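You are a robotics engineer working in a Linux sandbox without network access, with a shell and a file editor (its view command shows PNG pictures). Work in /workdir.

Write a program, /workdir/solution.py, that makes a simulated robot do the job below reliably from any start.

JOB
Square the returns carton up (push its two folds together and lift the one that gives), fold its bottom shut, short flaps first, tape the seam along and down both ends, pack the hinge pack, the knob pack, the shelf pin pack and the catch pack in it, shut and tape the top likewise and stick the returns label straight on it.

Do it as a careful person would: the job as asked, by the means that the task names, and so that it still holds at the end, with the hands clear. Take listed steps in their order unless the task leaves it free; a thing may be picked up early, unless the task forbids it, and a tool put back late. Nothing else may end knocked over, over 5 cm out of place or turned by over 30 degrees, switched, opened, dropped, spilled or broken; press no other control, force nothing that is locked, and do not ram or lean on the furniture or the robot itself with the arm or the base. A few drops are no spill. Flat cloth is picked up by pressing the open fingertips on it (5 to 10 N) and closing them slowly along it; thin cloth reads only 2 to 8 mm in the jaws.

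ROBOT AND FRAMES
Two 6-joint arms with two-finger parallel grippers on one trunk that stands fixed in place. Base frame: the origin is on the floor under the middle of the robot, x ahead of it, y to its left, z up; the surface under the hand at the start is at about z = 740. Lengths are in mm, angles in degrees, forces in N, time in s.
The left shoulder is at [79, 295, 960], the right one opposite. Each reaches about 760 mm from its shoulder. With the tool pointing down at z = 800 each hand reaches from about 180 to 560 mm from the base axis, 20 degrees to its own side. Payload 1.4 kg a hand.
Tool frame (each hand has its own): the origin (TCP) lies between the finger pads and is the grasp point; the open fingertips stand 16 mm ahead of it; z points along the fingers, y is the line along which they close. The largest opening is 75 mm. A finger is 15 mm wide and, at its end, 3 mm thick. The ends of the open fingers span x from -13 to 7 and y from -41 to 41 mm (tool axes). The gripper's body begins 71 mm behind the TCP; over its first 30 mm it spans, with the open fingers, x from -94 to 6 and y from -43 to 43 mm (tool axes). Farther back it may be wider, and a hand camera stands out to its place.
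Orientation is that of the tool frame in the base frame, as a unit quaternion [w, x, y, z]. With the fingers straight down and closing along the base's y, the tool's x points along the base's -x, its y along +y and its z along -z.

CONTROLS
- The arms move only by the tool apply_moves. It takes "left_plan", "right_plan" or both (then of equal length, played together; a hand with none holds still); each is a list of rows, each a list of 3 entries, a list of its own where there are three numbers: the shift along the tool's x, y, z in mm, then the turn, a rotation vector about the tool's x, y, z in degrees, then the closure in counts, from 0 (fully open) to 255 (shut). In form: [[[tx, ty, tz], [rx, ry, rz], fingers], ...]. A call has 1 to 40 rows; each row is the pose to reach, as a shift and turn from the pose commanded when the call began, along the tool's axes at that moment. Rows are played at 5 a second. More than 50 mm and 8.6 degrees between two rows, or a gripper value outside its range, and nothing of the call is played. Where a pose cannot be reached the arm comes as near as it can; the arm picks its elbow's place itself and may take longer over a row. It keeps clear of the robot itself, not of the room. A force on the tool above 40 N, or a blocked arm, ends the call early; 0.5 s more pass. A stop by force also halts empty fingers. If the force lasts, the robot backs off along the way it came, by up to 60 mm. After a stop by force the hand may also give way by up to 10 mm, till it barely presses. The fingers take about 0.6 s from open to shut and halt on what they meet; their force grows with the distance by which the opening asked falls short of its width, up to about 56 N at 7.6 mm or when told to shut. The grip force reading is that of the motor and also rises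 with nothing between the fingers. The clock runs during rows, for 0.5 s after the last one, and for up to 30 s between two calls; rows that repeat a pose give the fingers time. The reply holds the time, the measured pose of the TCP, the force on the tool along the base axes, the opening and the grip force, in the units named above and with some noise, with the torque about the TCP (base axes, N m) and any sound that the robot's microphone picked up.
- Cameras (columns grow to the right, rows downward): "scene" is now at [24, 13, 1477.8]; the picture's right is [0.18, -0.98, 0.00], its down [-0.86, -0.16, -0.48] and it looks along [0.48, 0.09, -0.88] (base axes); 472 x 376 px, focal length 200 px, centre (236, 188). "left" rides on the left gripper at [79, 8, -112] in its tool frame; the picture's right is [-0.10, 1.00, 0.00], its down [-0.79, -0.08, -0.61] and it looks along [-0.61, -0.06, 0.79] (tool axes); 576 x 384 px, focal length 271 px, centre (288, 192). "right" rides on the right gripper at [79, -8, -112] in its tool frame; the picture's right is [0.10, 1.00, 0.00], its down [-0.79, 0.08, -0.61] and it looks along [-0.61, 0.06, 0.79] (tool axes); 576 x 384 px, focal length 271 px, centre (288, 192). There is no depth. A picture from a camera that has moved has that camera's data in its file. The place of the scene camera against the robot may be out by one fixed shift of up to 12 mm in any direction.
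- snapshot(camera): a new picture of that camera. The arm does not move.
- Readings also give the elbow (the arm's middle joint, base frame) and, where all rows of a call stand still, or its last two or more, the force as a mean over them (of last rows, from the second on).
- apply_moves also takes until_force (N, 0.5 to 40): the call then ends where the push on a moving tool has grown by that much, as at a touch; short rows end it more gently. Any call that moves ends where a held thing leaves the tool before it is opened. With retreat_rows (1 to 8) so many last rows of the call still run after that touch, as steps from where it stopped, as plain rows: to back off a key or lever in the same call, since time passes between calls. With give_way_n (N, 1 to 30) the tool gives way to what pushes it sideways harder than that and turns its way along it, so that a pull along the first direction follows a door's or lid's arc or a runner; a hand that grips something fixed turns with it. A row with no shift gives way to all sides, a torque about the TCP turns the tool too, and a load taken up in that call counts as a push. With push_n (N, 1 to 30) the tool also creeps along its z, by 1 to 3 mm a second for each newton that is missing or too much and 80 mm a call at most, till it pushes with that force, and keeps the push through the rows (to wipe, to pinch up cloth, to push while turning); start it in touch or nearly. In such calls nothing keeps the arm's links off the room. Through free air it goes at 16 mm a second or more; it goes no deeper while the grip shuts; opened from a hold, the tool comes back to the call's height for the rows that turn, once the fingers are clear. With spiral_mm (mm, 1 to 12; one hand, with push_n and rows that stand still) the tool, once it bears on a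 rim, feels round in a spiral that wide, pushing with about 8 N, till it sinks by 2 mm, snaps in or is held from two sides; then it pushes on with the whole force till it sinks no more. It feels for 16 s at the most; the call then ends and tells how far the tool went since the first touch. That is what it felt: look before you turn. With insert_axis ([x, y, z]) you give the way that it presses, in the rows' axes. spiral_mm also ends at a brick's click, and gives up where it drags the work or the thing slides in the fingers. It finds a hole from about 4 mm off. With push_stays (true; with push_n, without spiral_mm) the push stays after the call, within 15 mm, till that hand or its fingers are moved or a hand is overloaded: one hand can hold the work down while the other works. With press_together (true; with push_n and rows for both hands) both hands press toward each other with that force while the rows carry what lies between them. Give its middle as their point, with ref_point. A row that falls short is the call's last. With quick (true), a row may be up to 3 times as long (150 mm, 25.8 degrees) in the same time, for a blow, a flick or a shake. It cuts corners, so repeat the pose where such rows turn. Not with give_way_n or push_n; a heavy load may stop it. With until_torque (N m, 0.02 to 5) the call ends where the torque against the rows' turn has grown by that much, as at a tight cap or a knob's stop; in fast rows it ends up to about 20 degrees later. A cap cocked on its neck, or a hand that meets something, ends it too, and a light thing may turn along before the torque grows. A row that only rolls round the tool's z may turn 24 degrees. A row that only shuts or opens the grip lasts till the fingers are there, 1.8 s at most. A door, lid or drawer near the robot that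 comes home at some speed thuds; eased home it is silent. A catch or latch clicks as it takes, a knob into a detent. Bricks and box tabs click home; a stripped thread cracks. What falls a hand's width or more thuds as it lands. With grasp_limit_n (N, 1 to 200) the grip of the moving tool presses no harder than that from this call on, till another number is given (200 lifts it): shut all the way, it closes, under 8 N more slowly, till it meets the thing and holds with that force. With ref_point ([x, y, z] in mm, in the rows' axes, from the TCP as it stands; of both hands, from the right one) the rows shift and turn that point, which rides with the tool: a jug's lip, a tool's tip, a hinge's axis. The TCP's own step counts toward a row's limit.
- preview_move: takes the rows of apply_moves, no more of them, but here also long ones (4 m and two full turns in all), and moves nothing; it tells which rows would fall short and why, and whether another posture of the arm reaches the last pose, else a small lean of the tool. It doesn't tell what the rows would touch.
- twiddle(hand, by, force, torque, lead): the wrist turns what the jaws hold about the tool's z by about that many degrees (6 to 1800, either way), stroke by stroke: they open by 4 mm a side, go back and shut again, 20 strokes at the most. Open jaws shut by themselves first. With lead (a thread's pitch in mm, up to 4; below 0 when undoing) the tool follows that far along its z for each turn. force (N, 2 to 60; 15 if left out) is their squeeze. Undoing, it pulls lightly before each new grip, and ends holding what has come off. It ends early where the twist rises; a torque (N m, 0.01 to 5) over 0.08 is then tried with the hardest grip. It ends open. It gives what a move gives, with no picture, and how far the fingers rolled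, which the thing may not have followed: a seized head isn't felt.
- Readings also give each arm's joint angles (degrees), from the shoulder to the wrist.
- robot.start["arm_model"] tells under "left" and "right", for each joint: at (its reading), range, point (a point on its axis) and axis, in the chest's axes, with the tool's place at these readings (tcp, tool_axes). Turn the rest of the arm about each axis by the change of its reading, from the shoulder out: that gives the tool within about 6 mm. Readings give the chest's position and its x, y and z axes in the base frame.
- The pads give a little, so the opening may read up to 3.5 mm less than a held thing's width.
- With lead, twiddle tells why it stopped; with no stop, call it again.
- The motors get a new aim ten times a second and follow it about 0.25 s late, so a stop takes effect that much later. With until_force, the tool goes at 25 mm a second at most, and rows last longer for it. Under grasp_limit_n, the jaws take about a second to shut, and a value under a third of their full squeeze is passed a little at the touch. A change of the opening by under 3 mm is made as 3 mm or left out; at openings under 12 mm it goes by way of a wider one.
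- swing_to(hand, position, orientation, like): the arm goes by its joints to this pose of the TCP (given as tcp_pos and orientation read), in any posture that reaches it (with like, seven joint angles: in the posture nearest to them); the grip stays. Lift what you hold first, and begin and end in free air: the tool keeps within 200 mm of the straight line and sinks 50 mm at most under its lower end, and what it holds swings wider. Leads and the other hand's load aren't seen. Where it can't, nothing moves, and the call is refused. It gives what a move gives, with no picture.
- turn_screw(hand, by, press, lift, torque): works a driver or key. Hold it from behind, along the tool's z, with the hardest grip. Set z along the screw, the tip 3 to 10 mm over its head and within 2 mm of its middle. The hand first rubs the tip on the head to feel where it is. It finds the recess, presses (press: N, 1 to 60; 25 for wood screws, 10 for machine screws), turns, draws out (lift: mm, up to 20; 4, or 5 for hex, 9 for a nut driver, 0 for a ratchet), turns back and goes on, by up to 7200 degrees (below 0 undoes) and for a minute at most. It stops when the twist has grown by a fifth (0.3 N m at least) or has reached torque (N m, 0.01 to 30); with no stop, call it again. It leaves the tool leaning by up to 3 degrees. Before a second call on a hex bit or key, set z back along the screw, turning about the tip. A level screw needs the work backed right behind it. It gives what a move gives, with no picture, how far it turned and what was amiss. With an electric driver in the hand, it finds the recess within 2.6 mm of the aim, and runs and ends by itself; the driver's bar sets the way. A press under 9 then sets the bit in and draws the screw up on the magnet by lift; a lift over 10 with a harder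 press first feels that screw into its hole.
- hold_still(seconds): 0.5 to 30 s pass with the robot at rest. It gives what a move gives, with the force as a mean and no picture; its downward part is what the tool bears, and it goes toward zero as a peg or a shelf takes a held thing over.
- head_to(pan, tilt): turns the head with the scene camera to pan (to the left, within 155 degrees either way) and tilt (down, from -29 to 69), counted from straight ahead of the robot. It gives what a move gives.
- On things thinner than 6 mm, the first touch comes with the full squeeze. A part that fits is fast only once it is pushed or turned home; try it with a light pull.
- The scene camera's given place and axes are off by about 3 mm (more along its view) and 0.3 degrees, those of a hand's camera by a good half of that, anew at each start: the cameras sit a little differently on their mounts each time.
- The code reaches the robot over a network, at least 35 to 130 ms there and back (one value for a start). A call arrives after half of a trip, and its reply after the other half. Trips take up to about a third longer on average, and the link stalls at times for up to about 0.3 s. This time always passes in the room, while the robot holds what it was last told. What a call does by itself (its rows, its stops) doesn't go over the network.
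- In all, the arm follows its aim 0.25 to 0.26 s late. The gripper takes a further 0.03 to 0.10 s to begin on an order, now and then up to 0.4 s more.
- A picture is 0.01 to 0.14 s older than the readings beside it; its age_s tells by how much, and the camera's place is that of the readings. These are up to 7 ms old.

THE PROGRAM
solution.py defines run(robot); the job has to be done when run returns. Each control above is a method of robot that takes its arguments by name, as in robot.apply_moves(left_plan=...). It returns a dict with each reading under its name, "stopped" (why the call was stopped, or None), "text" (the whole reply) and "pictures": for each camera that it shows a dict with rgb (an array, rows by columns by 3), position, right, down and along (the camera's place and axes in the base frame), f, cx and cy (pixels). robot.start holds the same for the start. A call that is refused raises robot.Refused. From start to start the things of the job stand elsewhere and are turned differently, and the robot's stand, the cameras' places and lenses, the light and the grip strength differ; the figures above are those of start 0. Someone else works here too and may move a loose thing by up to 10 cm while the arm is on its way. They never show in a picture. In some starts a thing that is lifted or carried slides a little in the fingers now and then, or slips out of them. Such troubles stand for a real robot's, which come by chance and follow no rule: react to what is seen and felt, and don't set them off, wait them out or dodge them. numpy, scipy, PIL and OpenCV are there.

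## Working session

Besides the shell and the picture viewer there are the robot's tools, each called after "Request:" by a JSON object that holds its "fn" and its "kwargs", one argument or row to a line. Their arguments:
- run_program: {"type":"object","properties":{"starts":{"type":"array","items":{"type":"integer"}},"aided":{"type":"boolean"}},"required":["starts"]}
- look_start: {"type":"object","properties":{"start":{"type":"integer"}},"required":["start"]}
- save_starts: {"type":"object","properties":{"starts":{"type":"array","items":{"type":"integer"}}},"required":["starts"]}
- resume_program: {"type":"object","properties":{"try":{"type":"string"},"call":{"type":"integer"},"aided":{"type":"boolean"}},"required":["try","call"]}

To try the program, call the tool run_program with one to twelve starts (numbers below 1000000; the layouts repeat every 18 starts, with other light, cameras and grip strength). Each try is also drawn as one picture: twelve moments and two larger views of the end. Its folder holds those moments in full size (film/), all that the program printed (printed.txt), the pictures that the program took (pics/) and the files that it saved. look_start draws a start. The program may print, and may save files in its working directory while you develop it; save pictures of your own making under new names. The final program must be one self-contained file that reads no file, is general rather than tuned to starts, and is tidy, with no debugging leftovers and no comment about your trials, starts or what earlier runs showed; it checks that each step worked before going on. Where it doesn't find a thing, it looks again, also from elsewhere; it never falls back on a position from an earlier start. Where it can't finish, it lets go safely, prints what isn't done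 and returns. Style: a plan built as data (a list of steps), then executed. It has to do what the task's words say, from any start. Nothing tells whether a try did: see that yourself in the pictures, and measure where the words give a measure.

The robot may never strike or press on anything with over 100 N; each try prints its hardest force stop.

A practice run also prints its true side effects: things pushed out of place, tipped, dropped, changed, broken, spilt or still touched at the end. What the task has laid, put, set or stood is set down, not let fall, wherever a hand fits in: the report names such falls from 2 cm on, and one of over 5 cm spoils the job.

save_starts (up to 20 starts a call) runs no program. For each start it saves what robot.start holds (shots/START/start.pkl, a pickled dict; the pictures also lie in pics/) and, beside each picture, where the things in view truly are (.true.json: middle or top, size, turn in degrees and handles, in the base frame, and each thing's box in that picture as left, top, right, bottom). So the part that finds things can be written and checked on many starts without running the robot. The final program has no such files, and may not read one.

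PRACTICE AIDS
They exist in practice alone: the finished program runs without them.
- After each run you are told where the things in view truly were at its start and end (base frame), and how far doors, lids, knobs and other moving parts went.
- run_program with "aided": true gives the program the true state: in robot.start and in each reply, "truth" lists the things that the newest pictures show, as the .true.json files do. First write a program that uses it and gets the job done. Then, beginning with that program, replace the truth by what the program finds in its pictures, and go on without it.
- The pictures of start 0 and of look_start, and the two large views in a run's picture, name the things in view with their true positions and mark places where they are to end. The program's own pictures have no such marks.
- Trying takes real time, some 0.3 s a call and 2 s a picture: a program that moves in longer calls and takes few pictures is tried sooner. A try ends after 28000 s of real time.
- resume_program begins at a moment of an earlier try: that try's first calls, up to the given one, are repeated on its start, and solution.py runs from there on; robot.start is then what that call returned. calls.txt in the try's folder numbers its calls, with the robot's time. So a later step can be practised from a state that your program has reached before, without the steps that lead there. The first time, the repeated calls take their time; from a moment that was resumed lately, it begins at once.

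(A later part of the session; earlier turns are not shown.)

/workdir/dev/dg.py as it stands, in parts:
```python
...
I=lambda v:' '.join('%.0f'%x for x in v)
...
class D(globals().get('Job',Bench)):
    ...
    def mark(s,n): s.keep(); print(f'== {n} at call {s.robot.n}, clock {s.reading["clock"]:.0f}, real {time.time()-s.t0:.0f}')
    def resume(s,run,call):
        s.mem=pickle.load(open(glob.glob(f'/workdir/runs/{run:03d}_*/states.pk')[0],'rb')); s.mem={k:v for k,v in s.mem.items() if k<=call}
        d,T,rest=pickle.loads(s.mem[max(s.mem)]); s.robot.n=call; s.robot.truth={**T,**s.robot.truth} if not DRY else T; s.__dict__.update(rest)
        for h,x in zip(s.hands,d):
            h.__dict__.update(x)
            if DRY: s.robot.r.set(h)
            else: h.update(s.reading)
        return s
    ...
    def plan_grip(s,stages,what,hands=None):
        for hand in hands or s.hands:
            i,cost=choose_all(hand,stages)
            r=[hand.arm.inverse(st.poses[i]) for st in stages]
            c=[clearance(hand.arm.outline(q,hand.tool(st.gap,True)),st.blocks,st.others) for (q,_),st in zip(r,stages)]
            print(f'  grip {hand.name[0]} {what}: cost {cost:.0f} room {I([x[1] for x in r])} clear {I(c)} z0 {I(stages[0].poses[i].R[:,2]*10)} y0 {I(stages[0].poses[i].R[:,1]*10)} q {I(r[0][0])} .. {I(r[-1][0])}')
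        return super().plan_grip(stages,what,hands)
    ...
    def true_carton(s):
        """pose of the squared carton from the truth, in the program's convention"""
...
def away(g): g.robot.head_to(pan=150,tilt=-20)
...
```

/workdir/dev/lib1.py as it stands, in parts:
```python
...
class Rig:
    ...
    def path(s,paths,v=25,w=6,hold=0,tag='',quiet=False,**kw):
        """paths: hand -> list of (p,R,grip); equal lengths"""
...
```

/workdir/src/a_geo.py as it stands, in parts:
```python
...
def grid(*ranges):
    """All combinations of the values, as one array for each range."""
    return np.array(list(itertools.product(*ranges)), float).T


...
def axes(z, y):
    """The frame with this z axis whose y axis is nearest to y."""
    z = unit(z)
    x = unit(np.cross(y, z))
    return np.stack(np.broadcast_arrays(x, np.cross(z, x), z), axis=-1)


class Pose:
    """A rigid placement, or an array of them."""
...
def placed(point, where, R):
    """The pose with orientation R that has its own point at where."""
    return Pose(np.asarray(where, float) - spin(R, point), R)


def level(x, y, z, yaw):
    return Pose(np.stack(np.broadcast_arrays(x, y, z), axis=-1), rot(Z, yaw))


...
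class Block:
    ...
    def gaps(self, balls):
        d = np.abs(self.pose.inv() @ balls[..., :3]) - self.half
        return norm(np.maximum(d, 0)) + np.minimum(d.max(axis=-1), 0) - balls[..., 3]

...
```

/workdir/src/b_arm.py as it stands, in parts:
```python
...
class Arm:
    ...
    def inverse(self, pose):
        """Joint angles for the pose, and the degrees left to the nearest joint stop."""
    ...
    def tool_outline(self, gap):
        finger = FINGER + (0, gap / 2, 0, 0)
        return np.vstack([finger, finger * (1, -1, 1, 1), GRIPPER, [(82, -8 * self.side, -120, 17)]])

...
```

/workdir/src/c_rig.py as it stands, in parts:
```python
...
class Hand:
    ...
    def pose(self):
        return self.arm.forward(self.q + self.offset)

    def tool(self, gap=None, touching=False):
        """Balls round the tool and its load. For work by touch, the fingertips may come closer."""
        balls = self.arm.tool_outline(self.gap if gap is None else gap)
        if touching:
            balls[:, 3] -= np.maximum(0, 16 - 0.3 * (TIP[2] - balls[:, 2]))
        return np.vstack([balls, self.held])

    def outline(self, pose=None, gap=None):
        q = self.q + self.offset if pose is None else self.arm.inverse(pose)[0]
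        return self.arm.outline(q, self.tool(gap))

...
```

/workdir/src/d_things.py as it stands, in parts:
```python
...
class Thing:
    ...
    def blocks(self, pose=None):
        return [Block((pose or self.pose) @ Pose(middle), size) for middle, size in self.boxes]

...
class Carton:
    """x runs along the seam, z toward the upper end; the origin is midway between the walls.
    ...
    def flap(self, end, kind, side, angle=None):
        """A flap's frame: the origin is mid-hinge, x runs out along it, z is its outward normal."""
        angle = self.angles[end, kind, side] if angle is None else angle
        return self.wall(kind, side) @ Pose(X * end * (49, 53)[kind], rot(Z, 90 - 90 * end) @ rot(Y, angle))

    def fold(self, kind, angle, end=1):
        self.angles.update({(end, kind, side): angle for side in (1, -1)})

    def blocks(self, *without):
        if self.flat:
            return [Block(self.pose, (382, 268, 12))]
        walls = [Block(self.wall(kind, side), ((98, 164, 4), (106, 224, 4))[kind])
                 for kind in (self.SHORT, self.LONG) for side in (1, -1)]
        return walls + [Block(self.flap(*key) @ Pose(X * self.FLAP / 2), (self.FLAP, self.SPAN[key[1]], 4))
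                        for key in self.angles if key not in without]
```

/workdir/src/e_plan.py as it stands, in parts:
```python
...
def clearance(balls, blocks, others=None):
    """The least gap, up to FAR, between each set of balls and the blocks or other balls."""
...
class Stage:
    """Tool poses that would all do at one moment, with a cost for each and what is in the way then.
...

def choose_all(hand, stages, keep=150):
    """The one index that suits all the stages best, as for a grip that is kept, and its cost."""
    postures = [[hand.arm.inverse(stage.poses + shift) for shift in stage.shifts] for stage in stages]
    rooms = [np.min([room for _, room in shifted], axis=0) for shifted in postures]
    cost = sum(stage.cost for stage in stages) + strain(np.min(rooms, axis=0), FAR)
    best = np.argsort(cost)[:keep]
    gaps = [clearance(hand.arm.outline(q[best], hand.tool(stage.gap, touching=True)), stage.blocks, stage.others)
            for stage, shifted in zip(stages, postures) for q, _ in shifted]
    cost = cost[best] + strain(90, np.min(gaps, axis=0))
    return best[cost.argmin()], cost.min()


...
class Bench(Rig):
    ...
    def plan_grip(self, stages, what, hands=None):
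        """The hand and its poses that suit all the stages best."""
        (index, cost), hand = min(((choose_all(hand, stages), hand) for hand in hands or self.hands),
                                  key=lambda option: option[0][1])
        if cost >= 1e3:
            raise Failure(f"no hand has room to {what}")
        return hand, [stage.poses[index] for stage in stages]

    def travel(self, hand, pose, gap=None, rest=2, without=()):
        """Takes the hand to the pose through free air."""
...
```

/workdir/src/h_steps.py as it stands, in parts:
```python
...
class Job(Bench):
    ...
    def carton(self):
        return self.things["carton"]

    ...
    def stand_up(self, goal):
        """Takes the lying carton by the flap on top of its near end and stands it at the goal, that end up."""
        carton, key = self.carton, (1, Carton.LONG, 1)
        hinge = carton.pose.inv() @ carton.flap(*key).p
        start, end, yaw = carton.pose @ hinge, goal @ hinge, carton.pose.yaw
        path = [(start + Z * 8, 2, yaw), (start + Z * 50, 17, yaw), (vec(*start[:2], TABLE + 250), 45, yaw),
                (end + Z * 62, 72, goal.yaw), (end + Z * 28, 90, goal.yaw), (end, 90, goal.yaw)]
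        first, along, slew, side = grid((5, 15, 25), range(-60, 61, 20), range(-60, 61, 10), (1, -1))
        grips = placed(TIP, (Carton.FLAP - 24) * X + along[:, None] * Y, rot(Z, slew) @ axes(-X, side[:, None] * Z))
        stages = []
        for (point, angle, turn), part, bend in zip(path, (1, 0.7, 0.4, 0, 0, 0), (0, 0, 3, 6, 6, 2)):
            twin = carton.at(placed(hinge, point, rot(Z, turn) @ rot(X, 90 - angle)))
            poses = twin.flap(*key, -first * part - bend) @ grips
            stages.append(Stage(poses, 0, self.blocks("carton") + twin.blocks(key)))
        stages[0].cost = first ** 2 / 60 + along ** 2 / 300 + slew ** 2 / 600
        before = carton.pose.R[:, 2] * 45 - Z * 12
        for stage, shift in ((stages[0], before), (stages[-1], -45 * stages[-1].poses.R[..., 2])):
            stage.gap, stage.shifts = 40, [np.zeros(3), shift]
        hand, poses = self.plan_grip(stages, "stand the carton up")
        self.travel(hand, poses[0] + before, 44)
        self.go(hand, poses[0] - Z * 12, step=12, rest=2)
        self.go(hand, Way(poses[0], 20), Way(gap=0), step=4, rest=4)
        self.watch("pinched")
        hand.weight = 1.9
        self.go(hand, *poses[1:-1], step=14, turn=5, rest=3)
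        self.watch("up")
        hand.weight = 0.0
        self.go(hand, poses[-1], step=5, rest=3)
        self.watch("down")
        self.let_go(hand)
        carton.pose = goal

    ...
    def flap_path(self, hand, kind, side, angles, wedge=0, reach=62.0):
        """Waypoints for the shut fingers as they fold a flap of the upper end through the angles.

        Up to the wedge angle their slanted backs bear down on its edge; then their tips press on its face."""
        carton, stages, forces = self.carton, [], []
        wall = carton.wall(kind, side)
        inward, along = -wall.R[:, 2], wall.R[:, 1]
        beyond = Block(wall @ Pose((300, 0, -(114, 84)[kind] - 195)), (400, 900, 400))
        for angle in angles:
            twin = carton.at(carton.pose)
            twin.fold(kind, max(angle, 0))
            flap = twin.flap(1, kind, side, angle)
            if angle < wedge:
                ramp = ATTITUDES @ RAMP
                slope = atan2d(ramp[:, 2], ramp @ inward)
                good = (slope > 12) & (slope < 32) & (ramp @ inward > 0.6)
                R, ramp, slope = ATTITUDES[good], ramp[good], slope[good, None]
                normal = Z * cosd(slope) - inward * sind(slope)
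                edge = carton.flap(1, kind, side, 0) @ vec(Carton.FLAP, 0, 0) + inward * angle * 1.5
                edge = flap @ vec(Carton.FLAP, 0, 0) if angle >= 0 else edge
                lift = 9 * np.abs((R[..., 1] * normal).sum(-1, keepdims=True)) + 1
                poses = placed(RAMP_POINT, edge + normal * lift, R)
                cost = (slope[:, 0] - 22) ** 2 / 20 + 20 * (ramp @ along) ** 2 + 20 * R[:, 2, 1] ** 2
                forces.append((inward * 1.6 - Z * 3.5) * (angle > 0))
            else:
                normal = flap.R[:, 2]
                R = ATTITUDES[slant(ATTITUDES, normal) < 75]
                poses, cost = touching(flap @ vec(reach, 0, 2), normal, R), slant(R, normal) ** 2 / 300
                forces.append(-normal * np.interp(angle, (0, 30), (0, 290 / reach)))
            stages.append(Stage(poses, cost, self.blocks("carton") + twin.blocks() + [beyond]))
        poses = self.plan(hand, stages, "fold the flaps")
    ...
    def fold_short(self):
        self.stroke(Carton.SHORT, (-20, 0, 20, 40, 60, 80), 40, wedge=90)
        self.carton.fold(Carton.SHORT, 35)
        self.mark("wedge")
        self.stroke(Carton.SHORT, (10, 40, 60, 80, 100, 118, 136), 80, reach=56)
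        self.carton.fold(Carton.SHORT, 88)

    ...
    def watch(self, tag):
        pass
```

```bash
cd /workdir; python3 - <<'E'
s=open('src/h_steps.py').read()
s=s.replace("(-20, 0, 20, 40, 60, 80), 40, wedge=90","(-20, 0, 22, 44, 66), 22, wedge=90").replace("fold(Carton.SHORT, 35)","fold(Carton.SHORT, 20)").replace("(10, 40, 60, 80, 100, 118, 136), 80","(0, 20, 40, 60, 80, 100, 118, 136), 80")
s=s.replace("good = (slope > 12) & (slope < 32) & (ramp @ inward > 0.6)","good = (np.abs(slope - min(22, 72 - angle)) < 10) & (ramp @ inward > 0.6)")
s=s.replace("cost = (slope[:, 0] - 22) ** 2 / 20 + 20","cost = (slope[:, 0] - min(22, 72 - angle)) ** 2 / 20 + 20")
s=s.replace("-(114, 84)[kind] - 195))","-(114, 84)[kind] - 205))")
s=s.replace("            twin.fold(kind, max(angle, 0))\n","            twin.fold(kind, max(angle, carton.angles[1, kind, side]))\n")
open('src/h_steps.py','w').write(s)
E
./dr
```

```text
  grip l stand the carton up: cost 17 room 31 38 61 52 45 54 clear 40 37 35 29 29 27 z0 4 -9 -2 y0 5 0 9 q 68 13 144 -54 95 -65 .. 36 29 83 14 59 -18
  grip r stand the carton up: cost 1185 room 1 9 4 12 -18 1 clear 37 36 32 27 27 25 z0 7 6 -3 y0 5 0 9 q 36 -20 174 -43 83 106 .. 14 45 53 87 50 85
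== stood at call 44, clock 21, real 2
  plan l fold the flaps: cost 66 room 20 15 16 7 16 clear 31 13 9 10 3
  plan r fold the flaps: cost 20 room 14 18 25 19 27 clear 29 11 10 7 8
== wedge at call 52, clock 41, real 3
  plan l fold the flaps: cost 28 room 46 48 60 54 42 46 49 40 clear 37 16 16 16 15 13 16 10
  plan r fold the flaps: cost 29 room 18 23 29 33 34 38 42 56 clear 37 16 16 16 15 13 13 8
== short at call 63, clock 63, real 8
```

Request:
{"fn": "resume_program", "kwargs": {
  "try": "052_start5",
  "call": 37,
  "aided": true
}}

```text
start 5: the program crashed; ended at 95 s after 13 calls; force stops 0; side effects: none; picture: runs/053_start5/film.png
truly, at the start (base frame, mm): returns carton middle [393.0, -97.0, 742.0], turned -90.0 degrees; hinge pack middle [292.0, 218.0, 760.0], turned 31.0 degrees; returns carton inside top [346.0, -97.0, 823.0], turned -90.0 degrees; knob pack middle [344.0, 339.0, 759.0], turned 170.0 degrees; shelf pin pack middle [500.0, 291.0, 755.0], turned 85.0 degrees; catch pack middle [422.0, 123.0, 757.0], turned 173.0 degrees; returns label middle [558.0, 144.0, 815.0], turned -94.0 degrees; returns carton left bottom flap middle [304.0, -67.0, 748.0], turned to 0.0 degrees (shut 90.0, open 0.0); returns carton front bottom flap middle [300.0, -97.0, 742.0], turned to 0.0 degrees (shut 90.0, open 0.0); returns carton left wall middle [394.0, -67.0, 748.0], turned to 2.0 degrees (shut 90.0, open 0.0); returns carton back bottom flap middle [299.0, -257.0, 751.0], turned to 0.0 degrees (shut 90.0, open 0.0); returns carton back wall middle [393.0, -257.0, 751.0], turned to 178.0 degrees (shut 90.0, open 0.0); returns carton left top flap middle [483.0, -67.0, 748.0], turned to 0.0 degrees (shut 90.0, open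 0.0); returns carton front top flap middle [487.0, -97.0, 742.0], turned to 0.0 degrees (shut 90.0, open 0.0); returns carton back top flap middle [487.0, -257.0, 751.0], turned to 0.0 degrees (shut 90.0, open 0.0); label feeder middle [583.0, 142.0, 777.0], turned -94.0 degrees
truly, at the end (base frame, mm): returns carton middle [408.0, -109.0, 742.0], turned -91.0 degrees; hinge pack middle [292.0, 218.0, 760.0], turned 31.0 degrees; returns carton inside top [361.0, -108.0, 823.0], turned -91.0 degrees; knob pack middle [344.0, 339.0, 759.0], turned 170.0 degrees; shelf pin pack middle [500.0, 291.0, 755.0], turned 85.0 degrees; catch pack middle [422.0, 123.0, 757.0], turned 173.0 degrees; returns label middle [558.0, 144.0, 815.0], turned -94.0 degrees; returns carton back wall middle [408.0, -117.0, 905.0], turned to 92.8 degrees (shut 90.0, open 0.0); returns carton back top flap middle [502.0, -118.0, 905.0], turned to 0.0 degrees (shut 90.0, open 0.0); returns carton right wall middle [406.0, -225.0, 824.0], turned to 87.2 degrees (shut 90.0, open 0.0); returns carton right bottom flap middle [316.0, -223.0, 823.0], turned to -0.0 degrees (shut 90.0, open 0.0); returns carton back bottom flap middle [314.0, -115.0, 906.0], turned to -0.9 degrees (shut 90.0, open 0.0); returns carton right top flap middle [496.0, -226.0, 823.0], turned to -0.0 degrees (shut 90.0, open 0.0); returns carton left wall middle [410.0, -1.0, 824.0], turned to 87.2 degrees (shut 90.0, open 0.0); returns carton left top flap middle [500.0, -4.0, 824.0], turned to 1.3 degrees (shut 90.0, open 0.0); returns carton left bottom flap middle [320.0, 1.0, 824.0], turned to 0.0 degrees (shut 90.0, open 0.0)
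truly, parts that move: returns carton left bottom flap turns from 90 (shut) to 0 (open) degrees: 0 at the start, 0 to 0 on the way, 0 at the end; returns carton front bottom flap turns from 90 (shut) to 0 (open) degrees: 0 at the start, 0 to 0.4 on the way, 0.4 at the end; returns carton left wall turns from 90 (shut) to 0 (open) degrees: 2 at the start, 2 to 135 on the way, 87.2 at the end; returns carton back bottom flap turns from 90 (shut) to 0 (open) degrees: 0 at the start, -0.9 to 0 on the way, -0.9 at the end; returns carton back wall turns from 90 (shut) to 0 (open) degrees: 178 at the start, 45 to 178 on the way, 92.8 at the end; returns carton left top flap turns from 90 (shut) to 0 (open) degrees: 0 at the start, 0 to 2.5 on the way, 1.3 at the end; returns carton front top flap turns from 90 (shut) to 0 (open) degrees: 0 at the start, 0 to 0 on the way, 0 at the end; returns carton back top flap turns from 90 (shut) to 0 (open) degrees: 0 at the start, 0 to 0 on the way, 0 at the end
Traceback (most recent call last):
  File "solution.py", line 8, in run
    g.fold_short(); g.mark('short')
    ~~~~~~~~~~~~^^
  File "/workdir/src/h_steps.py", line 239, in fold_short
    self.stroke(Carton.SHORT, (-20, 0, 22, 44, 66), 22, wedge=90)
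    ~~~~~~~~~~~^^^^^^^^^^^^^^^^^^^^^^^^^^^^^^^^^^^^^^^^^^^^^^^^^^
  File "/workdir/src/h_steps.py", line 225, in stroke
    paths = {hand: self.flap_path(hand, kind, side, angles, **options)
                   ~~~~~~~~~~~~~~^^^^^^^^^^^^^^^^^^^^^^^^^^^^^^^^^^^^^
  File "/workdir/src/h_steps.py", line 220, in flap_path
    poses = self.plan(hand, stages, "fold the flaps")
  File "/workdir/dev/dg.py", line 62, in plan
    if cost>=1e3: raise Failure(f"the {hand.name} hand has no room to {what}")
                  ^^^^^^^^^^^^^^^^^^^^^^^^^^^^^^^^^^^^^^^^^^^^^^^^^^^^^^^^^^^^
a_geo.Failure: the left hand has no room to fold the flaps
```

```bash
cd /workdir; ./lg
```

```text
/workdir/runs/053_start5
  grip l stand the carton up: cost 17 room 30 38 60 52 45 54 clear 40 37 35 29 29 27 z0 4 -9 -2 y0 5 -0 9 q 67 12 145 -54 94 -65 .. 36 29 83 14 59 -18
  grip r stand the carton up: cost 1185 room 1 8 3 12 -18 1 clear 37 36 32 27 27 25 z0 7 6 -3 y0 5 -0 9 q 38 -21 174 -42 85 106 .. 14 45 53 87 50 85
   ## 42 pinched mid 408 -113 824 yaw -91 z -100 2 0 dz 0 lw 87.2 F -1 0 -0 | 0 1 -1 
   ## 44 up mid 408 -113 824 yaw -91 z -100 2 0 dz 0 lw 87.2 F -4 3 -2 | -0 1 0 
   ## 46 down mid 408 -113 824 yaw -91 z -100 2 0 dz 0 lw 87.2 F 3 -2 0 | 1 -0 -0 
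   ## 49 rel mid 408 -113 824 yaw -91 z -100 2 0 dz 0 lw 87.2 F 3 -2 1 | 1 -0 -0 
== stood at call 49, clock 95, real 20
  plan l fold the flaps: cost 1105 room 15 19 12 6 15 clear 25 9 6 -1 -2
```

```bash
cd /workdir; python3 - <<'E'
s=open('src/h_steps.py').read()
i=s.index("        stages[0].cost = first ** 2 / 60"); j=s.index('        self.watch("pinched")')
s=s[:i]+'''        before = carton.pose.R[:, 2] * 45
        level_with = stages[0].poses + Z * (start[2] - stages[0].poses.p[:, 2:])
        stages.insert(0, Stage(level_with, first ** 2 / 60 + along ** 2 / 300 + slew ** 2 / 600, self.blocks(), 54,
                               shifts=[before]))
        stages[-1].gap, stages[-1].shifts = 36, [np.zeros(3), -45 * stages[-1].poses.R[..., 2]]
        hand, poses = self.plan_grip(stages, "stand the carton up")
        self.travel(hand, poses[0] + before, 54)
        self.go(hand, poses[0], step=12, rest=2)
        self.go(hand, Way(gap=24), Way(poses[1], 0), step=6, rest=4)
'''+s[j:]
s=s.replace("self.go(hand, *poses[1:-1], step=14, turn=5, rest=3)","self.go(hand, *poses[2:-1], step=14, turn=5, rest=3)")
open('src/h_steps.py','w').write(s)
E
./dr
```

```text
  grip l stand the carton up: cost 1164 room 34 36 45 70 35 23 36 clear 4 33 40 37 32 32 30 z0 6 -8 -3 y0 5 0 9 q 73 21 141 -54 108 -63 .. 38 36 65 35 63 -22
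  grip r stand the carton up: cost 2303 room -3 1 9 4 12 -18 1 clear -6 37 36 32 27 27 25 z0 7 6 -3 y0 5 0 9 q 36 5 178 -72 83 106 .. 14 45 53 87 50 85Traceback (most recent call last):
  File "/workdir/./dr", line 24, in <module>
    os.chdir(tempfile.mkdtemp()); solution.run(Dry(int(sys.argv[1]) if len(sys.argv)>1 else 5))
                                  ~~~~~~~~~~~~^^^^^^^^^^^^^^^^^^^^^^^^^^^^^^^^^^^^^^^^^^^^^^^^^
  File "/workdir/solution.py", line 6, in run
    g.stand_up(level(385,-125,874,-72)); g.watch('rel'); g.mark('stood')
    ~~~~~~~~~~^^^^^^^^^^^^^^^^^^^^^^^^^
  File "/workdir/src/h_steps.py", line 124, in stand_up
    hand, poses = self.plan_grip(stages, "stand the carton up")
                  ~~~~~~~~~~~~~~^^^^^^^^^^^^^^^^^^^^^^^^^^^^^^^
  File "/workdir/dev/dg.py", line 70, in plan_grip
    return super().plan_grip(stages,what,hands)
           ~~~~~~~~~~~~~~~~~^^^^^^^^^^^^^^^^^^^
  File "/workdir/src/e_plan.py", line 145, in plan_grip
    raise Failure(f"no hand has room to {what}")
a_geo.Failure: no hand has room to stand the carton up
```

Request:
{"fn": "resume_program", "kwargs": {
  "try": "052_start5",
  "call": 37,
  "aided": true
}}

```text
start 5: the program crashed; ended at 70 s after 1 calls; force stops 0; side effects: none; picture: runs/054_start5/film.png
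truly, at the start (base frame, mm): returns carton middle [393.0, -97.0, 742.0], turned -90.0 degrees; hinge pack middle [292.0, 218.0, 760.0], turned 31.0 degrees; returns carton inside top [346.0, -97.0, 823.0], turned -90.0 degrees; knob pack middle [344.0, 339.0, 759.0], turned 170.0 degrees; shelf pin pack middle [500.0, 291.0, 755.0], turned 85.0 degrees; catch pack middle [422.0, 123.0, 757.0], turned 173.0 degrees; returns label middle [558.0, 144.0, 815.0], turned -94.0 degrees; returns carton left bottom flap middle [304.0, -67.0, 748.0], turned to 0.0 degrees (shut 90.0, open 0.0); returns carton front bottom flap middle [300.0, -97.0, 742.0], turned to 0.0 degrees (shut 90.0, open 0.0); returns carton left wall middle [394.0, -67.0, 748.0], turned to 2.0 degrees (shut 90.0, open 0.0); returns carton back bottom flap middle [299.0, -257.0, 751.0], turned to 0.0 degrees (shut 90.0, open 0.0); returns carton back wall middle [393.0, -257.0, 751.0], turned to 178.0 degrees (shut 90.0, open 0.0); returns carton left top flap middle [483.0, -67.0, 748.0], turned to 0.0 degrees (shut 90.0, open 0.0); returns carton front top flap middle [487.0, -97.0, 742.0], turned to 0.0 degrees (shut 90.0, open 0.0); returns carton back top flap middle [487.0, -257.0, 751.0], turned to 0.0 degrees (shut 90.0, open 0.0); label feeder middle [583.0, 142.0, 777.0], turned -94.0 degrees
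truly, at the end (base frame, mm): returns carton middle [392.0, -108.0, 742.0], turned -91.0 degrees; hinge pack middle [292.0, 218.0, 760.0], turned 31.0 degrees; knob pack middle [344.0, 339.0, 759.0], turned 170.0 degrees; shelf pin pack middle [500.0, 291.0, 755.0], turned 85.0 degrees; catch pack middle [422.0, 123.0, 757.0], turned 173.0 degrees; returns label middle [558.0, 144.0, 815.0], turned -94.0 degrees; returns carton right wall middle [390.0, -222.0, 824.0], turned to 88.4 degrees (shut 90.0, open 0.0); returns carton right bottom flap middle [300.0, -221.0, 823.0], turned to -0.0 degrees (shut 90.0, open 0.0); returns carton right top flap middle [480.0, -223.0, 823.0], turned to -0.0 degrees (shut 90.0, open 0.0); returns carton left wall middle [394.0, 2.0, 824.0], turned to 88.4 degrees (shut 90.0, open 0.0); returns carton back wall middle [392.0, -112.0, 905.0], turned to 91.6 degrees (shut 90.0, open 0.0); returns carton left bottom flap middle [304.0, 3.0, 824.0], turned to 0.0 degrees (shut 90.0, open 0.0); returns carton back bottom flap middle [298.0, -111.0, 905.0], turned to 0.0 degrees (shut 90.0, open 0.0); returns carton left top flap middle [484.0, -1.0, 824.0], turned to 1.3 degrees (shut 90.0, open 0.0); returns carton back top flap middle [486.0, -114.0, 905.0], turned to 0.0 degrees (shut 90.0, open 0.0); label feeder middle [583.0, 142.0, 777.0], turned -94.0 degrees
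truly, parts that move: returns carton left bottom flap turns from 90 (shut) to 0 (open) degrees: 0 at the start, 0 to 0 on the way, 0 at the end; returns carton front bottom flap turns from 90 (shut) to 0 (open) degrees: 0 at the start, 0 to 0 on the way, 0 at the end; returns carton left wall turns from 90 (shut) to 0 (open) degrees: 2 at the start, 2 to 88.4 on the way, 88.4 at the end; returns carton back bottom flap turns from 90 (shut) to 0 (open) degrees: 0 at the start, 0 to 0 on the way, 0 at the end; returns carton back wall turns from 90 (shut) to 0 (open) degrees: 178 at the start, 91.6 to 178 on the way, 91.6 at the end; returns carton left top flap turns from 90 (shut) to 0 (open) degrees: 0 at the start, 0 to 1.3 on the way, 1.3 at the end; returns carton front top flap turns from 90 (shut) to 0 (open) degrees: 0 at the start, 0 to 0 on the way, 0 at the end; returns carton back top flap turns from 90 (shut) to 0 (open) degrees: 0 at the start, 0 to 0 on the way, 0 at the end
Traceback (most recent call last):
  File "solution.py", line 6, in run
    g.stand_up(level(385,-125,874,-72)); g.watch('rel'); g.mark('stood')
    ~~~~~~~~~~^^^^^^^^^^^^^^^^^^^^^^^^^
  File "/workdir/src/h_steps.py", line 124, in stand_up
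    hand, poses = self.plan_grip(stages, "stand the carton up")
                  ~~~~~~~~~~~~~~^^^^^^^^^^^^^^^^^^^^^^^^^^^^^^^
  File "/workdir/dev/dg.py", line 70, in plan_grip
    return super().plan_grip(stages,what,hands)
           ~~~~~~~~~~~~~~~~~^^^^^^^^^^^^^^^^^^^
  File "/workdir/src/e_plan.py", line 145, in plan_grip
    raise Failure(f"no hand has room to {what}")
a_geo.Failure: no hand has room to stand the carton up
```

```bash
cd /workdir; ./lg
```

```text
/workdir/runs/054_start5
  grip l stand the carton up: cost 1151 room 33 35 44 70 35 23 36 clear 5 34 40 37 32 32 30 z0 6 -8 -3 y0 5 -0 9 q 72 20 142 -55 108 -63 .. 38 36 65 35 63 -22
  grip r stand the carton up: cost 2303 room -3 1 8 3 12 -18 1 clear -6 37 36 32 27 27 25 z0 7 6 -3 y0 5 -0 9 q 38 4 178 -71 85 106 .. 14 45 53 87 50 85
```

```bash
cd /workdir; python3 - <<'E'
s=open('dev/dg.py').read()
s=s.replace("""            r=[hand.arm.inverse(st.poses[i]) for st in stages]
            c=[clearance(hand.arm.outline(q,hand.tool(st.gap,True)),st.blocks,st.others) for (q,_),st in zip(r,stages)]
            print(f'  grip""","""            al=[((st.poses+sh)[i],st) for st in stages for sh in st.shifts]
            r=[hand.arm.inverse(p) for p,st in al]
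            c=[clearance(hand.arm.outline(q,hand.tool(st.gap,True)),st.blocks,st.others) for (q,_),(_,st) in zip(r,al)]
            print(f'  grip""")
open('dev/dg.py','w').write(s)
E
./dr 2>&1 | head -2; cat dev/why.py
```

```text
  grip l stand the carton up: cost 1164 room 34 31 36 45 70 35 23 36 40 clear 4 -8 33 40 37 32 32 30 40 z0 6 -8 -3 y0 5 0 9 q 73 21 141 -54 108 -63 .. 36 29 68 39 62 -24
  grip r stand the carton up: cost 2303 room -3 -10 1 9 4 12 -18 1 -15 clear -6 1 37 36 32 27 27 25 23 z0 7 6 -3 y0 5 0 9 q 36 5 178 -72 83 106 .. 11 52 34 103 51 81
import os,sys; os.environ['DRY']='1'
from dg import *
def why(hand,q,things,gap=0,n=4):
    b=hand.arm.outline(np.array(q,float)+hand.offset,hand.tool(gap)); out=[]
    for name,bl in [('fix%d'%i,[f]) for i,f in enumerate(FIXTURES)]+[(k,t.blocks()) for k,t in things.items()]:
        G=np.array([x.gaps(b) for x in bl]); i,j=np.unravel_index(G.argmin(),G.shape); out.append((round(G.min()),name,int(i),int(j-len(b)),I(b[j])))
    print(sorted(out)[:n])
if __name__=='__main__':
    run,call,h=int(sys.argv[1]),int(sys.argv[2]),sys.argv[3]
    mem=pickle.load(open(glob.glob(f'/workdir/runs/{run:03d}_*/states.pk')[0],'rb')); d,T,rest=pickle.loads(mem[max(k for k in mem if k<=call)])
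    H=Hand.__new__(Hand); H.__dict__.update(d[h=='r']); why(H,H.q,rest['things'],H.gap); print(H.arm.outline(H.q,H.tool())[-6:],H.arm.joints(H.q))
```

```bash
cd /workdir; sed -i 's/grid((5, 15, 25), range(-60, 61, 20), range(-60, 61, 10), (1, -1))/grid((0, 6, 12, 18), range(-60, 61, 20), range(-70, 71, 10), (1, -1))/' src/h_steps.py; ./dr 2>&1 | head -8
```

```text
  grip l stand the carton up: cost 1245 room 17 16 25 40 62 47 39 48 55 clear 1 -14 23 19 18 15 15 12 38 z0 5 -9 -2 y0 3 0 9 q 70 29 142 -71 99 -71 .. 35 25 83 18 58 -19
  grip r stand the carton up: cost 2352 room -6 -23 -4 10 4 12 -18 1 -15 clear -6 -1 36 32 30 27 27 25 23 z0 7 6 -3 y0 3 0 9 q 38 19 180 -94 86 102 .. 11 52 34 103 51 81
Traceback (most recent call last):
  File "/workdir/./dr", line 24, in <module>
    os.chdir(tempfile.mkdtemp()); solution.run(Dry(int(sys.argv[1]) if len(sys.argv)>1 else 5))
                                  ~~~~~~~~~~~~^^^^^^^^^^^^^^^^^^^^^^^^^^^^^^^^^^^^^^^^^^^^^^^^^
  File "/workdir/solution.py", line 6, in run
    g.stand_up(level(385,-125,874,-72)); g.watch('rel'); g.mark('stood')
```

```bash
cd /workdir; cat > /tmp/t.py <<'E'
import os,sys; os.environ['DRY']='1'; sys.path.insert(0,'/workdir/dev')
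from dg import *
c=Carton(Pose((392,-110,824),rot(Z,-91)@rot(X,90)),0); key=(1,1,1)
for hn in HANDS:
 arm=Arm(hn)
 for first in (0,10,20):
  for side in (1,-1):
    o=[]
    for slew in range(-80,81,20):
      best=None
      for along in (-60,-30,0,30,60):
        P=c.flap(*key,-first)@placed(TIP,57*X+along*Y,rot(Z,slew)@axes(-X,side*Z)); P=P+Z*(c.flap(*key).p[2]-P.p[2])
        rr=[];cc=[]
        for sh in (0,45):
            q,r=arm.inverse(P+c.pose.R[:,2]*sh); b=arm.outline(q,arm.tool_outline(54)); rr.append(r); cc.append(clearance(b,FIXTURES+c.blocks()))
        v=(min(min(rr),min(cc)),along,min(rr),min(cc))
        if best is None or v>best: best=v
      if best[0]>-5: o.append(f"slew {slew} al {best[1]} r{best[2]:.0f} c{best[3]:.0f};")
    print(hn,first,side,*o)
E
python3 /tmp/t.py
```

```text
left 0 1
left 0 -1
left 10 1
left 10 -1
left 20 1
left 20 -1 slew -60 al -30 r-4 c-1; slew -40 al -60 r8 c-1;
right 0 1
right 0 -1
right 10 1 slew 80 al 30 r2 c-1;
right 10 -1
right 20 1 slew 60 al 60 r-5 c-1; slew 80 al 30 r2 c-1;
right 20 -1
```

```bash
cd /workdir; cat > /tmp/t.py <<'E'
import os,sys; os.environ['DRY']='1'; sys.path.insert(0,'/workdir/dev')
from dg import *
c=Carton(Pose((392,-110,824),rot(Z,-91)@rot(X,90)),0); key=(1,1,1)
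arm=Arm('left'); B=FIXTURES+c.blocks(); names=['table','plate','mast','w','w','w','w']+list(c.angles)
for first in (0,10,20):
    for slew in (-70,-60,-50,-40):
      for along in (-80,-60,-30):
        P=c.flap(*key,-first)@placed(TIP,57*X+along*Y,rot(Z,slew)@axes(-X,-Z)); P=P+Z*(c.flap(*key).p[2]-P.p[2]); o=[]
        for sh in (0,45):
            q,r=arm.inverse(P+c.pose.R[:,2]*sh); T=arm.tool_outline(54); b=arm.outline(q,T); G=np.array([x.gaps(b) for x in B]); i,j=np.unravel_index(G.argmin(),G.shape)
            o.append(f"r{r:.0f} c{G.min():.0f} {names[i]} {I(T[j]) if j<len(T) else j-len(T)} |")
        if along!=-30: print(first,slew,along,I(P.p),*o)
E
python3 /tmp/t.py
```

```text
0 -70 -80 277 -13 906 r-20 c-11 plate 82 8 -120 17 | r-30 c-24 plate 10 |
0 -70 -60 277 -33 906 r-18 c-12 plate 82 8 -120 17 | r-26 c-21 plate 10 |
0 -60 -80 275 -15 906 r-26 c-19 plate 82 8 -120 17 | r-37 c-29 plate 10 |
0 -60 -60 274 -35 906 r-22 c-19 plate 82 8 -120 17 | r-31 c-29 plate 10 |
0 -50 -80 273 -16 906 r-30 c-29 plate 10 | r-40 c-29 plate 10 |
0 -50 -60 272 -36 906 r-26 c-29 plate 10 | r-34 c-29 plate 10 |
0 -40 -80 271 -18 906 r-32 c-29 plate 10 | r-39 c-29 plate 10 |
0 -40 -60 270 -38 906 r-26 c-29 plate 10 | r-32 c-29 plate 10 |
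10 -70 -80 278 -13 906 r-13 c1 (1, 0, -1) -13 27 -10 0 | r-23 c-18 plate 10 |
10 -70 -60 278 -33 906 r-11 c-2 (1, 0, -1) -34 45 -28 0 | r-20 c-16 plate 10 |
10 -60 -80 276 -15 906 r-15 c-4 plate 10 | r-26 c-15 plate 10 |
10 -60 -60 275 -35 906 r-12 c-2 plate 10 | r-21 c-15 plate 10 |
10 -50 -80 274 -16 906 r-16 c-8 plate 10 | r-24 c-11 plate -44 0 -166 30 |
10 -50 -60 273 -36 906 r-12 c-8 plate 10 | r-19 c-11 plate -44 0 -166 30 |
10 -40 -80 272 -18 906 r-12 c-2 plate 10 | r-18 c-11 plate -44 0 -125 30 |
10 -40 -60 271 -38 906 r-8 c-1 plate 10 | r-12 c-11 plate -44 0 -125 30 |
20 -70 -80 281 -13 906 r-6 c1 (1, 0, -1) -13 38 -10 0 | r-16 c-9 plate 10 |
20 -70 -60 281 -33 906 r-4 c-2 (1, 0, -1) -34 27 -28 0 | r-13 c-8 plate 10 |
20 -60 -80 279 -15 906 r-4 c1 (1, 0, -1) -13 38 -10 0 | r-13 c-0 plate 10 |
20 -60 -60 278 -35 906 r-1 c-1 (1, 0, -1) -15 27 -35 0 | r-9 c-1 plate 10 |
20 -50 -80 277 -16 906 r1 c2 (1, 0, -1) -13 27 -10 0 | r-6 c3 plate -44 0 -166 30 |
20 -50 -60 276 -36 906 r3 c0 (1, 0, -1) -34 27 -28 0 | r-2 c3 plate -44 0 -166 30 |
20 -40 -80 275 -18 906 r8 c1 (1, 0, -1) -25 34 0 0 | r4 c0 plate -2 37 -78 8 |
20 -40 -60 275 -38 906 r11 c-1 (1, 0, -1) -34 27 -28 0 | r8 c-0 plate -2 37 -78 8 |
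```

```bash
cd /workdir; sed -i 's/axes(-X,-Z)/axes(-X,Z)/; s/for first in (0,10,20)/for first in (5,15,25)/; s/for along in (-80,-60,-30)/for along in (-60,-20)/; s/for sh in (0,45)/for sh in (0,40)/' /tmp/t.py; python3 /tmp/t.py
```

```text
5 -70 -60 279 -33 906 r-21 c-18 plate 10 | r-27 c-18 plate 10 |
5 -70 -20 278 -73 906 r-13 c-18 plate 10 | r-17 c-18 plate 10 |
5 -60 -60 276 -34 906 r-18 c-15 plate 10 | r-22 c-17 plate -86 -37 -78 8 |
5 -60 -20 276 -74 906 r-10 c-15 plate 10 | r-12 c-17 plate -86 -37 -78 8 |
5 -50 -60 274 -35 906 r-13 c-13 plate -44 0 -145 30 | r-15 c-17 plate -86 -37 -78 8 |
5 -50 -20 273 -75 906 r-5 c-13 plate -44 0 -125 30 | r-6 c-17 plate -86 -37 -78 8 |
5 -40 -60 272 -37 906 r-6 c-13 plate -44 0 -125 30 | r-6 c-24 mast 13 |
5 -40 -20 271 -77 906 r2 c-13 plate -44 0 -125 30 | r2 c-27 mast 12 |
15 -70 -60 281 -33 906 r-9 c-2 (1, 0, -1) 10 -49 -35 0 | r-14 c-15 plate -65 -37 -78 8 |
15 -70 -20 280 -73 906 r-2 c2 (1, 1, 1) -2 -12 -78 8 | r-6 c-15 plate -65 -37 -78 8 |
15 -60 -60 278 -34 906 r-2 c-3 plate -86 -37 -78 8 | r-5 c-13 plate -65 -37 -78 8 |
15 -60 -20 278 -74 906 r4 c-4 plate -86 -37 -78 8 | r2 c-13 plate -65 -37 -78 8 |
15 -50 -60 276 -35 906 r6 c-8 plate -86 -37 -78 8 | r5 c-16 plate -44 -37 -78 8 |
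15 -50 -20 275 -75 906 r12 c-8 plate -86 -37 -78 8 | r11 c-16 plate -44 -37 -78 8 |
15 -40 -60 274 -37 906 r16 c-8 plate -86 -37 -78 8 | r17 c-19 mast 12 |
15 -40 -20 273 -77 906 r21 c-8 plate -86 -37 -78 8 | r23 c-22 mast 11 |
25 -70 -60 285 -33 906 r4 c-2 (1, 0, -1) 10 -27 -35 0 | r-0 c-10 plate -69 -57 -57 0 |
25 -70 -20 284 -73 906 r8 c-2 (1, 1, 1) -2 -12 -78 8 | r5 c-10 plate -69 -57 -57 0 |
25 -60 -60 282 -34 906 r14 c1 (1, 0, -1) 10 -27 -35 0 | r10 c-10 plate -69 -57 -48 0 |
25 -60 -20 281 -74 906 r18 c2 plate -95 -57 -57 0 | r16 c-10 plate -69 -57 -48 0 |
25 -50 -60 280 -35 906 r18 c2 plate -95 -57 -57 0 | r15 c-10 plate -69 -57 -48 0 |
25 -50 -20 279 -75 906 r27 c1 plate -95 -57 -57 0 | r24 c-10 plate -69 -57 -48 0 |
25 -40 -60 278 -37 906 r24 c3 plate -95 -57 -57 0 | r22 c-11 plate -69 -57 -48 0 |
25 -40 -20 277 -77 906 r33 c3 plate -95 -57 -57 0 | r31 c-12 mast 11 |
```

```bash
cd /workdir; cat dev/lay.py; python3 -c "
import cv2;print(cv2.imread('v/lay.png').shape,cv2.imread('v/all1.png').shape,cv2.imread('v/o.png').shape)"; cat dev/orth18.py
```

```text
import json,glob,numpy as np,cv2
def load(n):
    T={}
    for f in sorted(glob.glob(f'/workdir/shots/{n}/pics/*.true.json')):
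        d=json.load(open(f))
        for v in d.values():
            if isinstance(v,list):
                for t in v: T[t['name']]=t
    return T
if __name__=='__main__':
  ims=[]
  for n in range(18):
    T=load(n); im=np.full((240,400,3),255,np.uint8); s=.3
    P=lambda p:(int(180-p[1]*s),int(250-p[0]*s))
    def rect(c,sz,yaw,col,off=0):
        u=np.array([np.cos(np.radians(yaw)),np.sin(np.radians(yaw))]);v=np.array([-u[1],u[0]]);c=np.array(c[:2])+u*off
        cv2.polylines(im,[np.array([P(c+a*u*sz[0]/2+b*v*sz[1]/2) for a,b in((1,1),(1,-1),(-1,-1),(-1,1))])],True,col)
    for x in (200,400,600): cv2.line(im,P((x,600)),P((x,-730)),(225,225,225))
    for y in (-300,0,300): cv2.line(im,P((0,y)),P((900,y)),(225,225,225))
    for k,t in T.items():
        if 'size' in t and 'centre' in t:
            if k=='returns carton': rect(t['centre'],(380,266),t['yaw'],(0,100,160),80); rect(t['centre'],t['size'],t['yaw'],(0,100,160))
            else: rect(t['centre'],t['size'],t['yaw'],(0,0,255) if 'gun' in k else (255,0,0) if 'pack' in k else (0,0,0))
    cv2.putText(im,str(n),(3,20),0,.6,(0,0,0)); cv2.rectangle(im,(0,0),(399,239),(0,0,0)); ims.append(im)
  ims+=[ims[0]*0]*2
  cv2.imwrite('/workdir/v/lay.png',np.vstack([np.hstack(ims[i:i+4]) for i in range(0,20,4)]))
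(1200, 1600, 3) (1128, 1416, 3) (1250, 1600, 3)
import pickle,cv2,numpy as np
ims=[]; s=.25
a,b=np.meshgrid(np.arange(600,-1000,-1/s),np.arange(1100,100,-1/s)); G=np.stack([b,a,a*0+740],-1)
for n in range(18):
    P=pickle.load(open(f'/workdir/shots/{n}/start.pkl','rb'))['pictures']['scene']
    q=(G-P['position'])@np.column_stack([P['right'],P['down'],P['along']])
    o=cv2.remap(P['rgb'],(P['f']*q[...,0]/q[...,2]+P['cx']-.5).astype('f4'),(P['f']*q[...,1]/q[...,2]+P['cy']-.5).astype('f4'),cv2.INTER_CUBIC)[:,:,::-1].copy()
    for y in range(-900,600,100):
        for x in range(200,1100,100): cv2.circle(o,(int((600-y)*s),int((1100-x)*s)),1 if y%300 else 2,(255,255,0) if y else (0,0,255),-1)
    cv2.putText(o,str(n),(3,20),0,.6,(0,255,255),2); ims.append(o)
ims+=[o*0]*2
cv2.imwrite('/workdir/v/o.png',np.vstack([np.hstack(ims[i:i+4]) for i in range(0,20,4)]))
```

View /workdir/v/o.png

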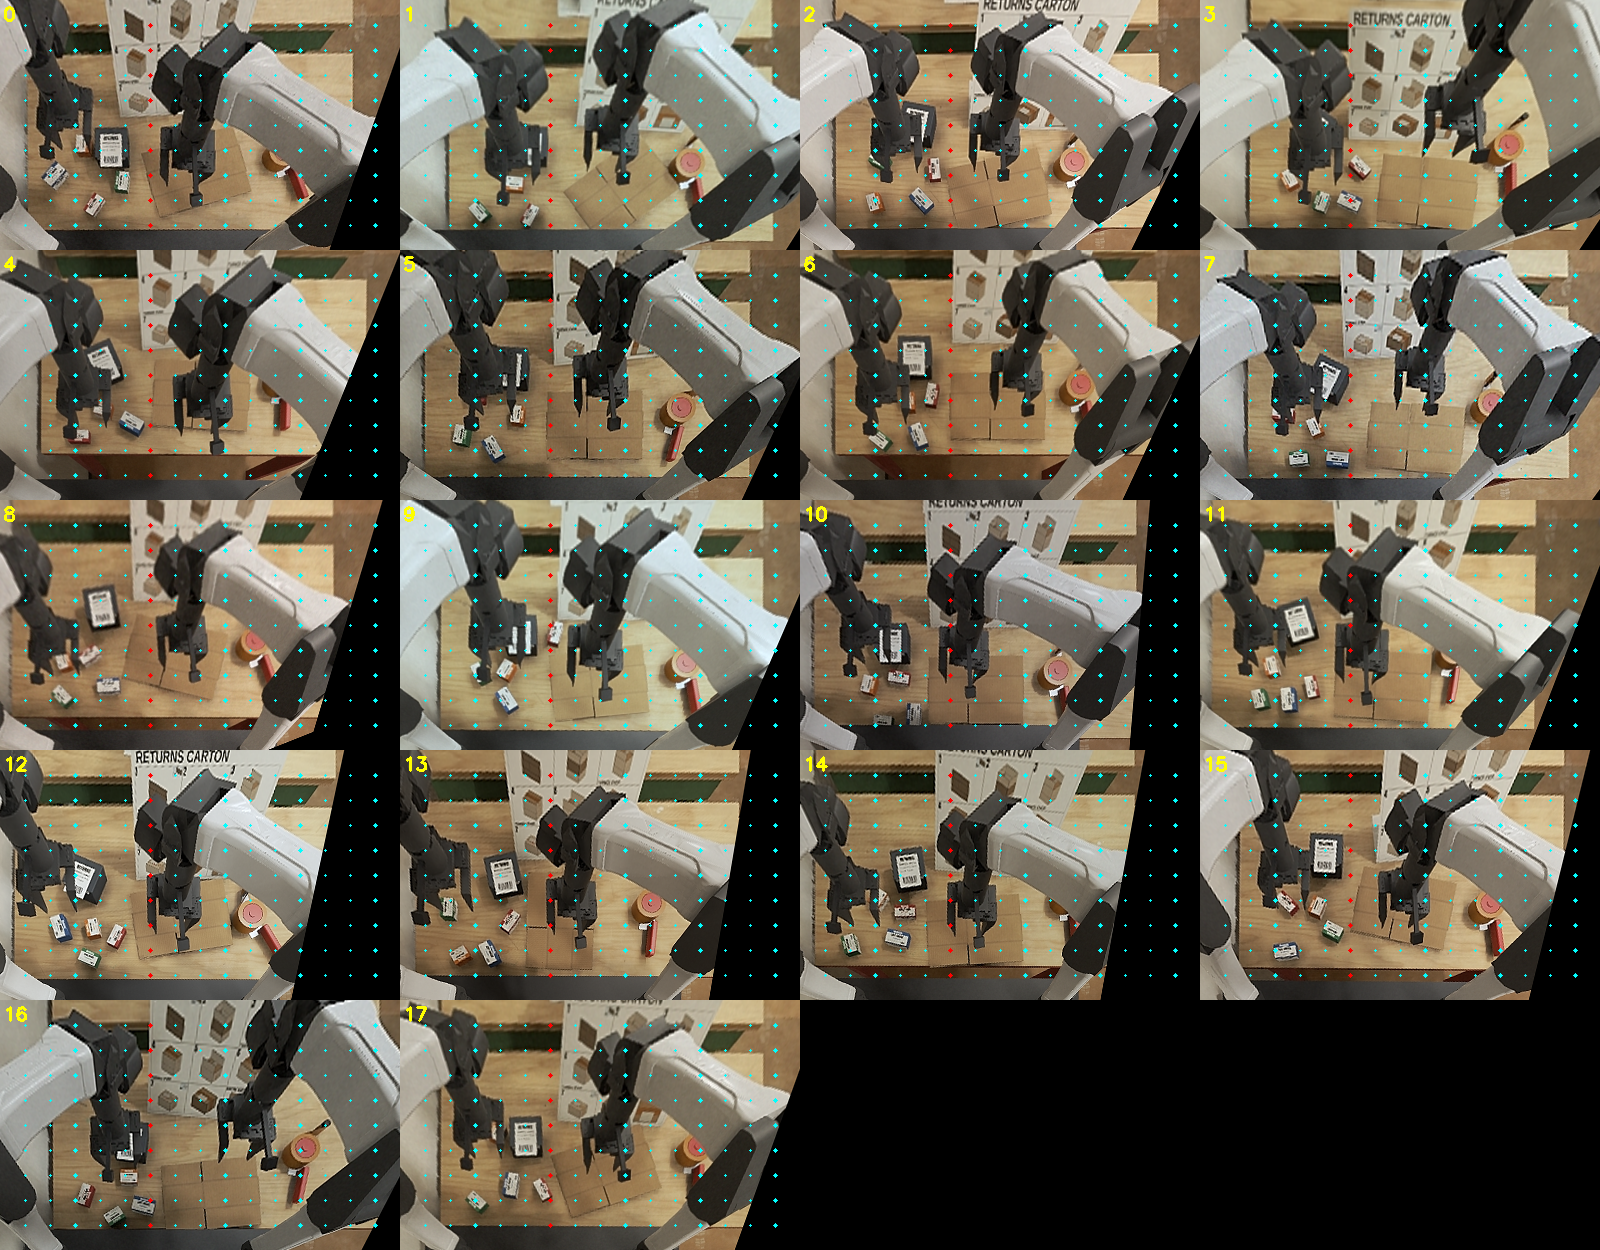

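```bash
cd /workdir; cat > /tmp/t.py <<'E'
import os,sys; os.environ['DRY']='1'; sys.path.insert(0,'/workdir/dev')
from dg import *
key=(1,1,1)
first,along,slew,side=grid((0,10,20,30),range(-60,61,30),range(-70,71,10),(1,-1))
grips=placed(TIP,57*X+along[:,None]*Y,rot(Z,slew)@axes(-X,side[:,None]*Z))
for y in (-100,-180):
 for x in (380,410,440):
  o=[]
  for yaw in (-50,-65,-80,-95,-110,-125):
    c=Carton(Pose((x,y,824),rot(Z,yaw)@rot(X,90)),0); best=[]
    P=c.flap(*key,-first)@grips; P=P+Z*(906-P.p[:,2:])
    for hn in HANDS:
        arm=Arm(hn); T=arm.tool_outline(54); v=[]
        for sh in (0,40):
            q,r=arm.inverse(P+c.pose.R[:,2]*sh); v+=[r,clearance(arm.outline(q,T),FIXTURES+c.blocks())]
        v=np.min(v,axis=0)-first/10; k=v.argmax(); best.append((v[k]+first[k]/10,hn[0],first[k],slew[k],along[k]))
    b=max(best); o.append(f"{yaw}: {b[0]:3.0f} {b[1]} f{b[2]:.0f} s{b[3]:.0f} a{b[4]:.0f} |")
  print(x,y,*o)
E
python3 /tmp/t.py
```

```text
380 -100 -50:  12 r f20 s20 a0 | -65:   2 r f10 s30 a60 | -80:   0 r f10 s50 a60 | -95:   0 l f30 s-50 a-60 | -110:   8 l f30 s-20 a-30 | -125:  14 l f30 s-50 a-30 |
410 -100 -50:  13 r f20 s10 a30 | -65:   8 r f30 s-20 a30 | -80:  13 r f30 s-10 a60 | -95:  13 r f30 s-10 a0 | -110:  13 r f30 s0 a0 | -125:  18 l f20 s10 a-60 |
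440 -100 -50:  18 r f20 s10 a30 | -65:  11 r f30 s-10 a-30 | -80:  17 r f20 s-20 a60 | -95:  18 r f20 s0 a30 | -110:  18 l f20 s0 a-60 | -125:  18 r f20 s50 a0 |
380 -180 -50:  18 r f20 s0 a60 | -65:  10 r f20 s10 a60 | -80:   2 r f20 s30 a60 | -95:   0 l f20 s-50 a-60 | -110:  13 r f30 s0 a-60 | -125:  18 l f20 s-10 a-30 |
410 -180 -50:  18 r f20 s0 a60 | -65:  12 r f20 s10 a60 | -80:  12 r f30 s-20 a30 | -95:  13 r f30 s0 a-60 | -110:  18 r f20 s10 a-60 | -125:  18 l f20 s-50 a-30 |
440 -180 -50:  18 r f20 s0 a60 | -65:  12 r f20 s20 a0 | -80:  12 r f20 s-20 a0 | -95:  18 r f20 s0 a-60 | -110:  18 l f20 s-50 a0 | -125:  18 l f20 s-50 a-30 |
```

```bash
cd /workdir; sed -i 's/grid((0, 6, 12, 18), range(-60, 61, 20), range(-70, 71, 10), (1, -1))/grid((0, 10, 20, 30), range(-60, 61, 30), range(-70, 71, 10), (1, -1))/; s/before = carton.pose.R\[:, 2\] \* 45/before = carton.pose.R[:, 2] * 40/' src/h_steps.py; sed -i 's/def choose_all(hand, stages, keep=150)/def choose_all(hand, stages, keep=300)/' src/e_plan.py
cat > solution.py <<'E'
import sys; sys.path.insert(0,'/workdir/dev')
from dg import *
def run(robot):
    g=D(robot,5).resume(53,49)
    g.carton.pose=Pose((408,-113,824),rot(Z,-91)@rot(X,90))
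    g.carton.pose=g.true_carton()
    g.stand_up(level(385,-125,874,-72)); g.watch('rel'); g.mark('stood')
    g.carton.pose=g.true_carton()
    g.fold_short(); g.mark('short')
    away(g)
E
./dr 2>&1 | head -12
```

```text
  grip l stand the carton up: cost 55 room 30 28 34 42 65 52 45 54 54 clear 9 4 40 38 36 29 29 27 28 z0 4 -9 -3 y0 5 -0 8 q 63 20 143 -58 88 -62 .. 33 22 88 17 56 -20
  grip r stand the carton up: cost 1414 room -2 -7 1 7 1 10 -36 -2 -26 clear 5 10 40 40 40 40 18 40 40 z0 8 5 -3 y0 4 -0 9 q 46 5 177 -72 104 106 .. 14 58 14 112 60 86
== stood at call 56, clock 19, real 3
  plan l fold the flaps: cost 66 room 20 15 16 7 16 clear 31 13 9 10 3
  plan r fold the flaps: cost 20 room 14 18 25 19 27 clear 29 11 10 7 8
== wedge at call 64, clock 39, real 4
  plan l fold the flaps: cost 28 room 46 48 60 54 42 46 49 40 clear 37 16 16 16 15 13 16 10
  plan r fold the flaps: cost 29 room 18 23 29 33 34 38 42 56 clear 37 16 16 16 15 13 13 8
== short at call 75, clock 61, real 8
```

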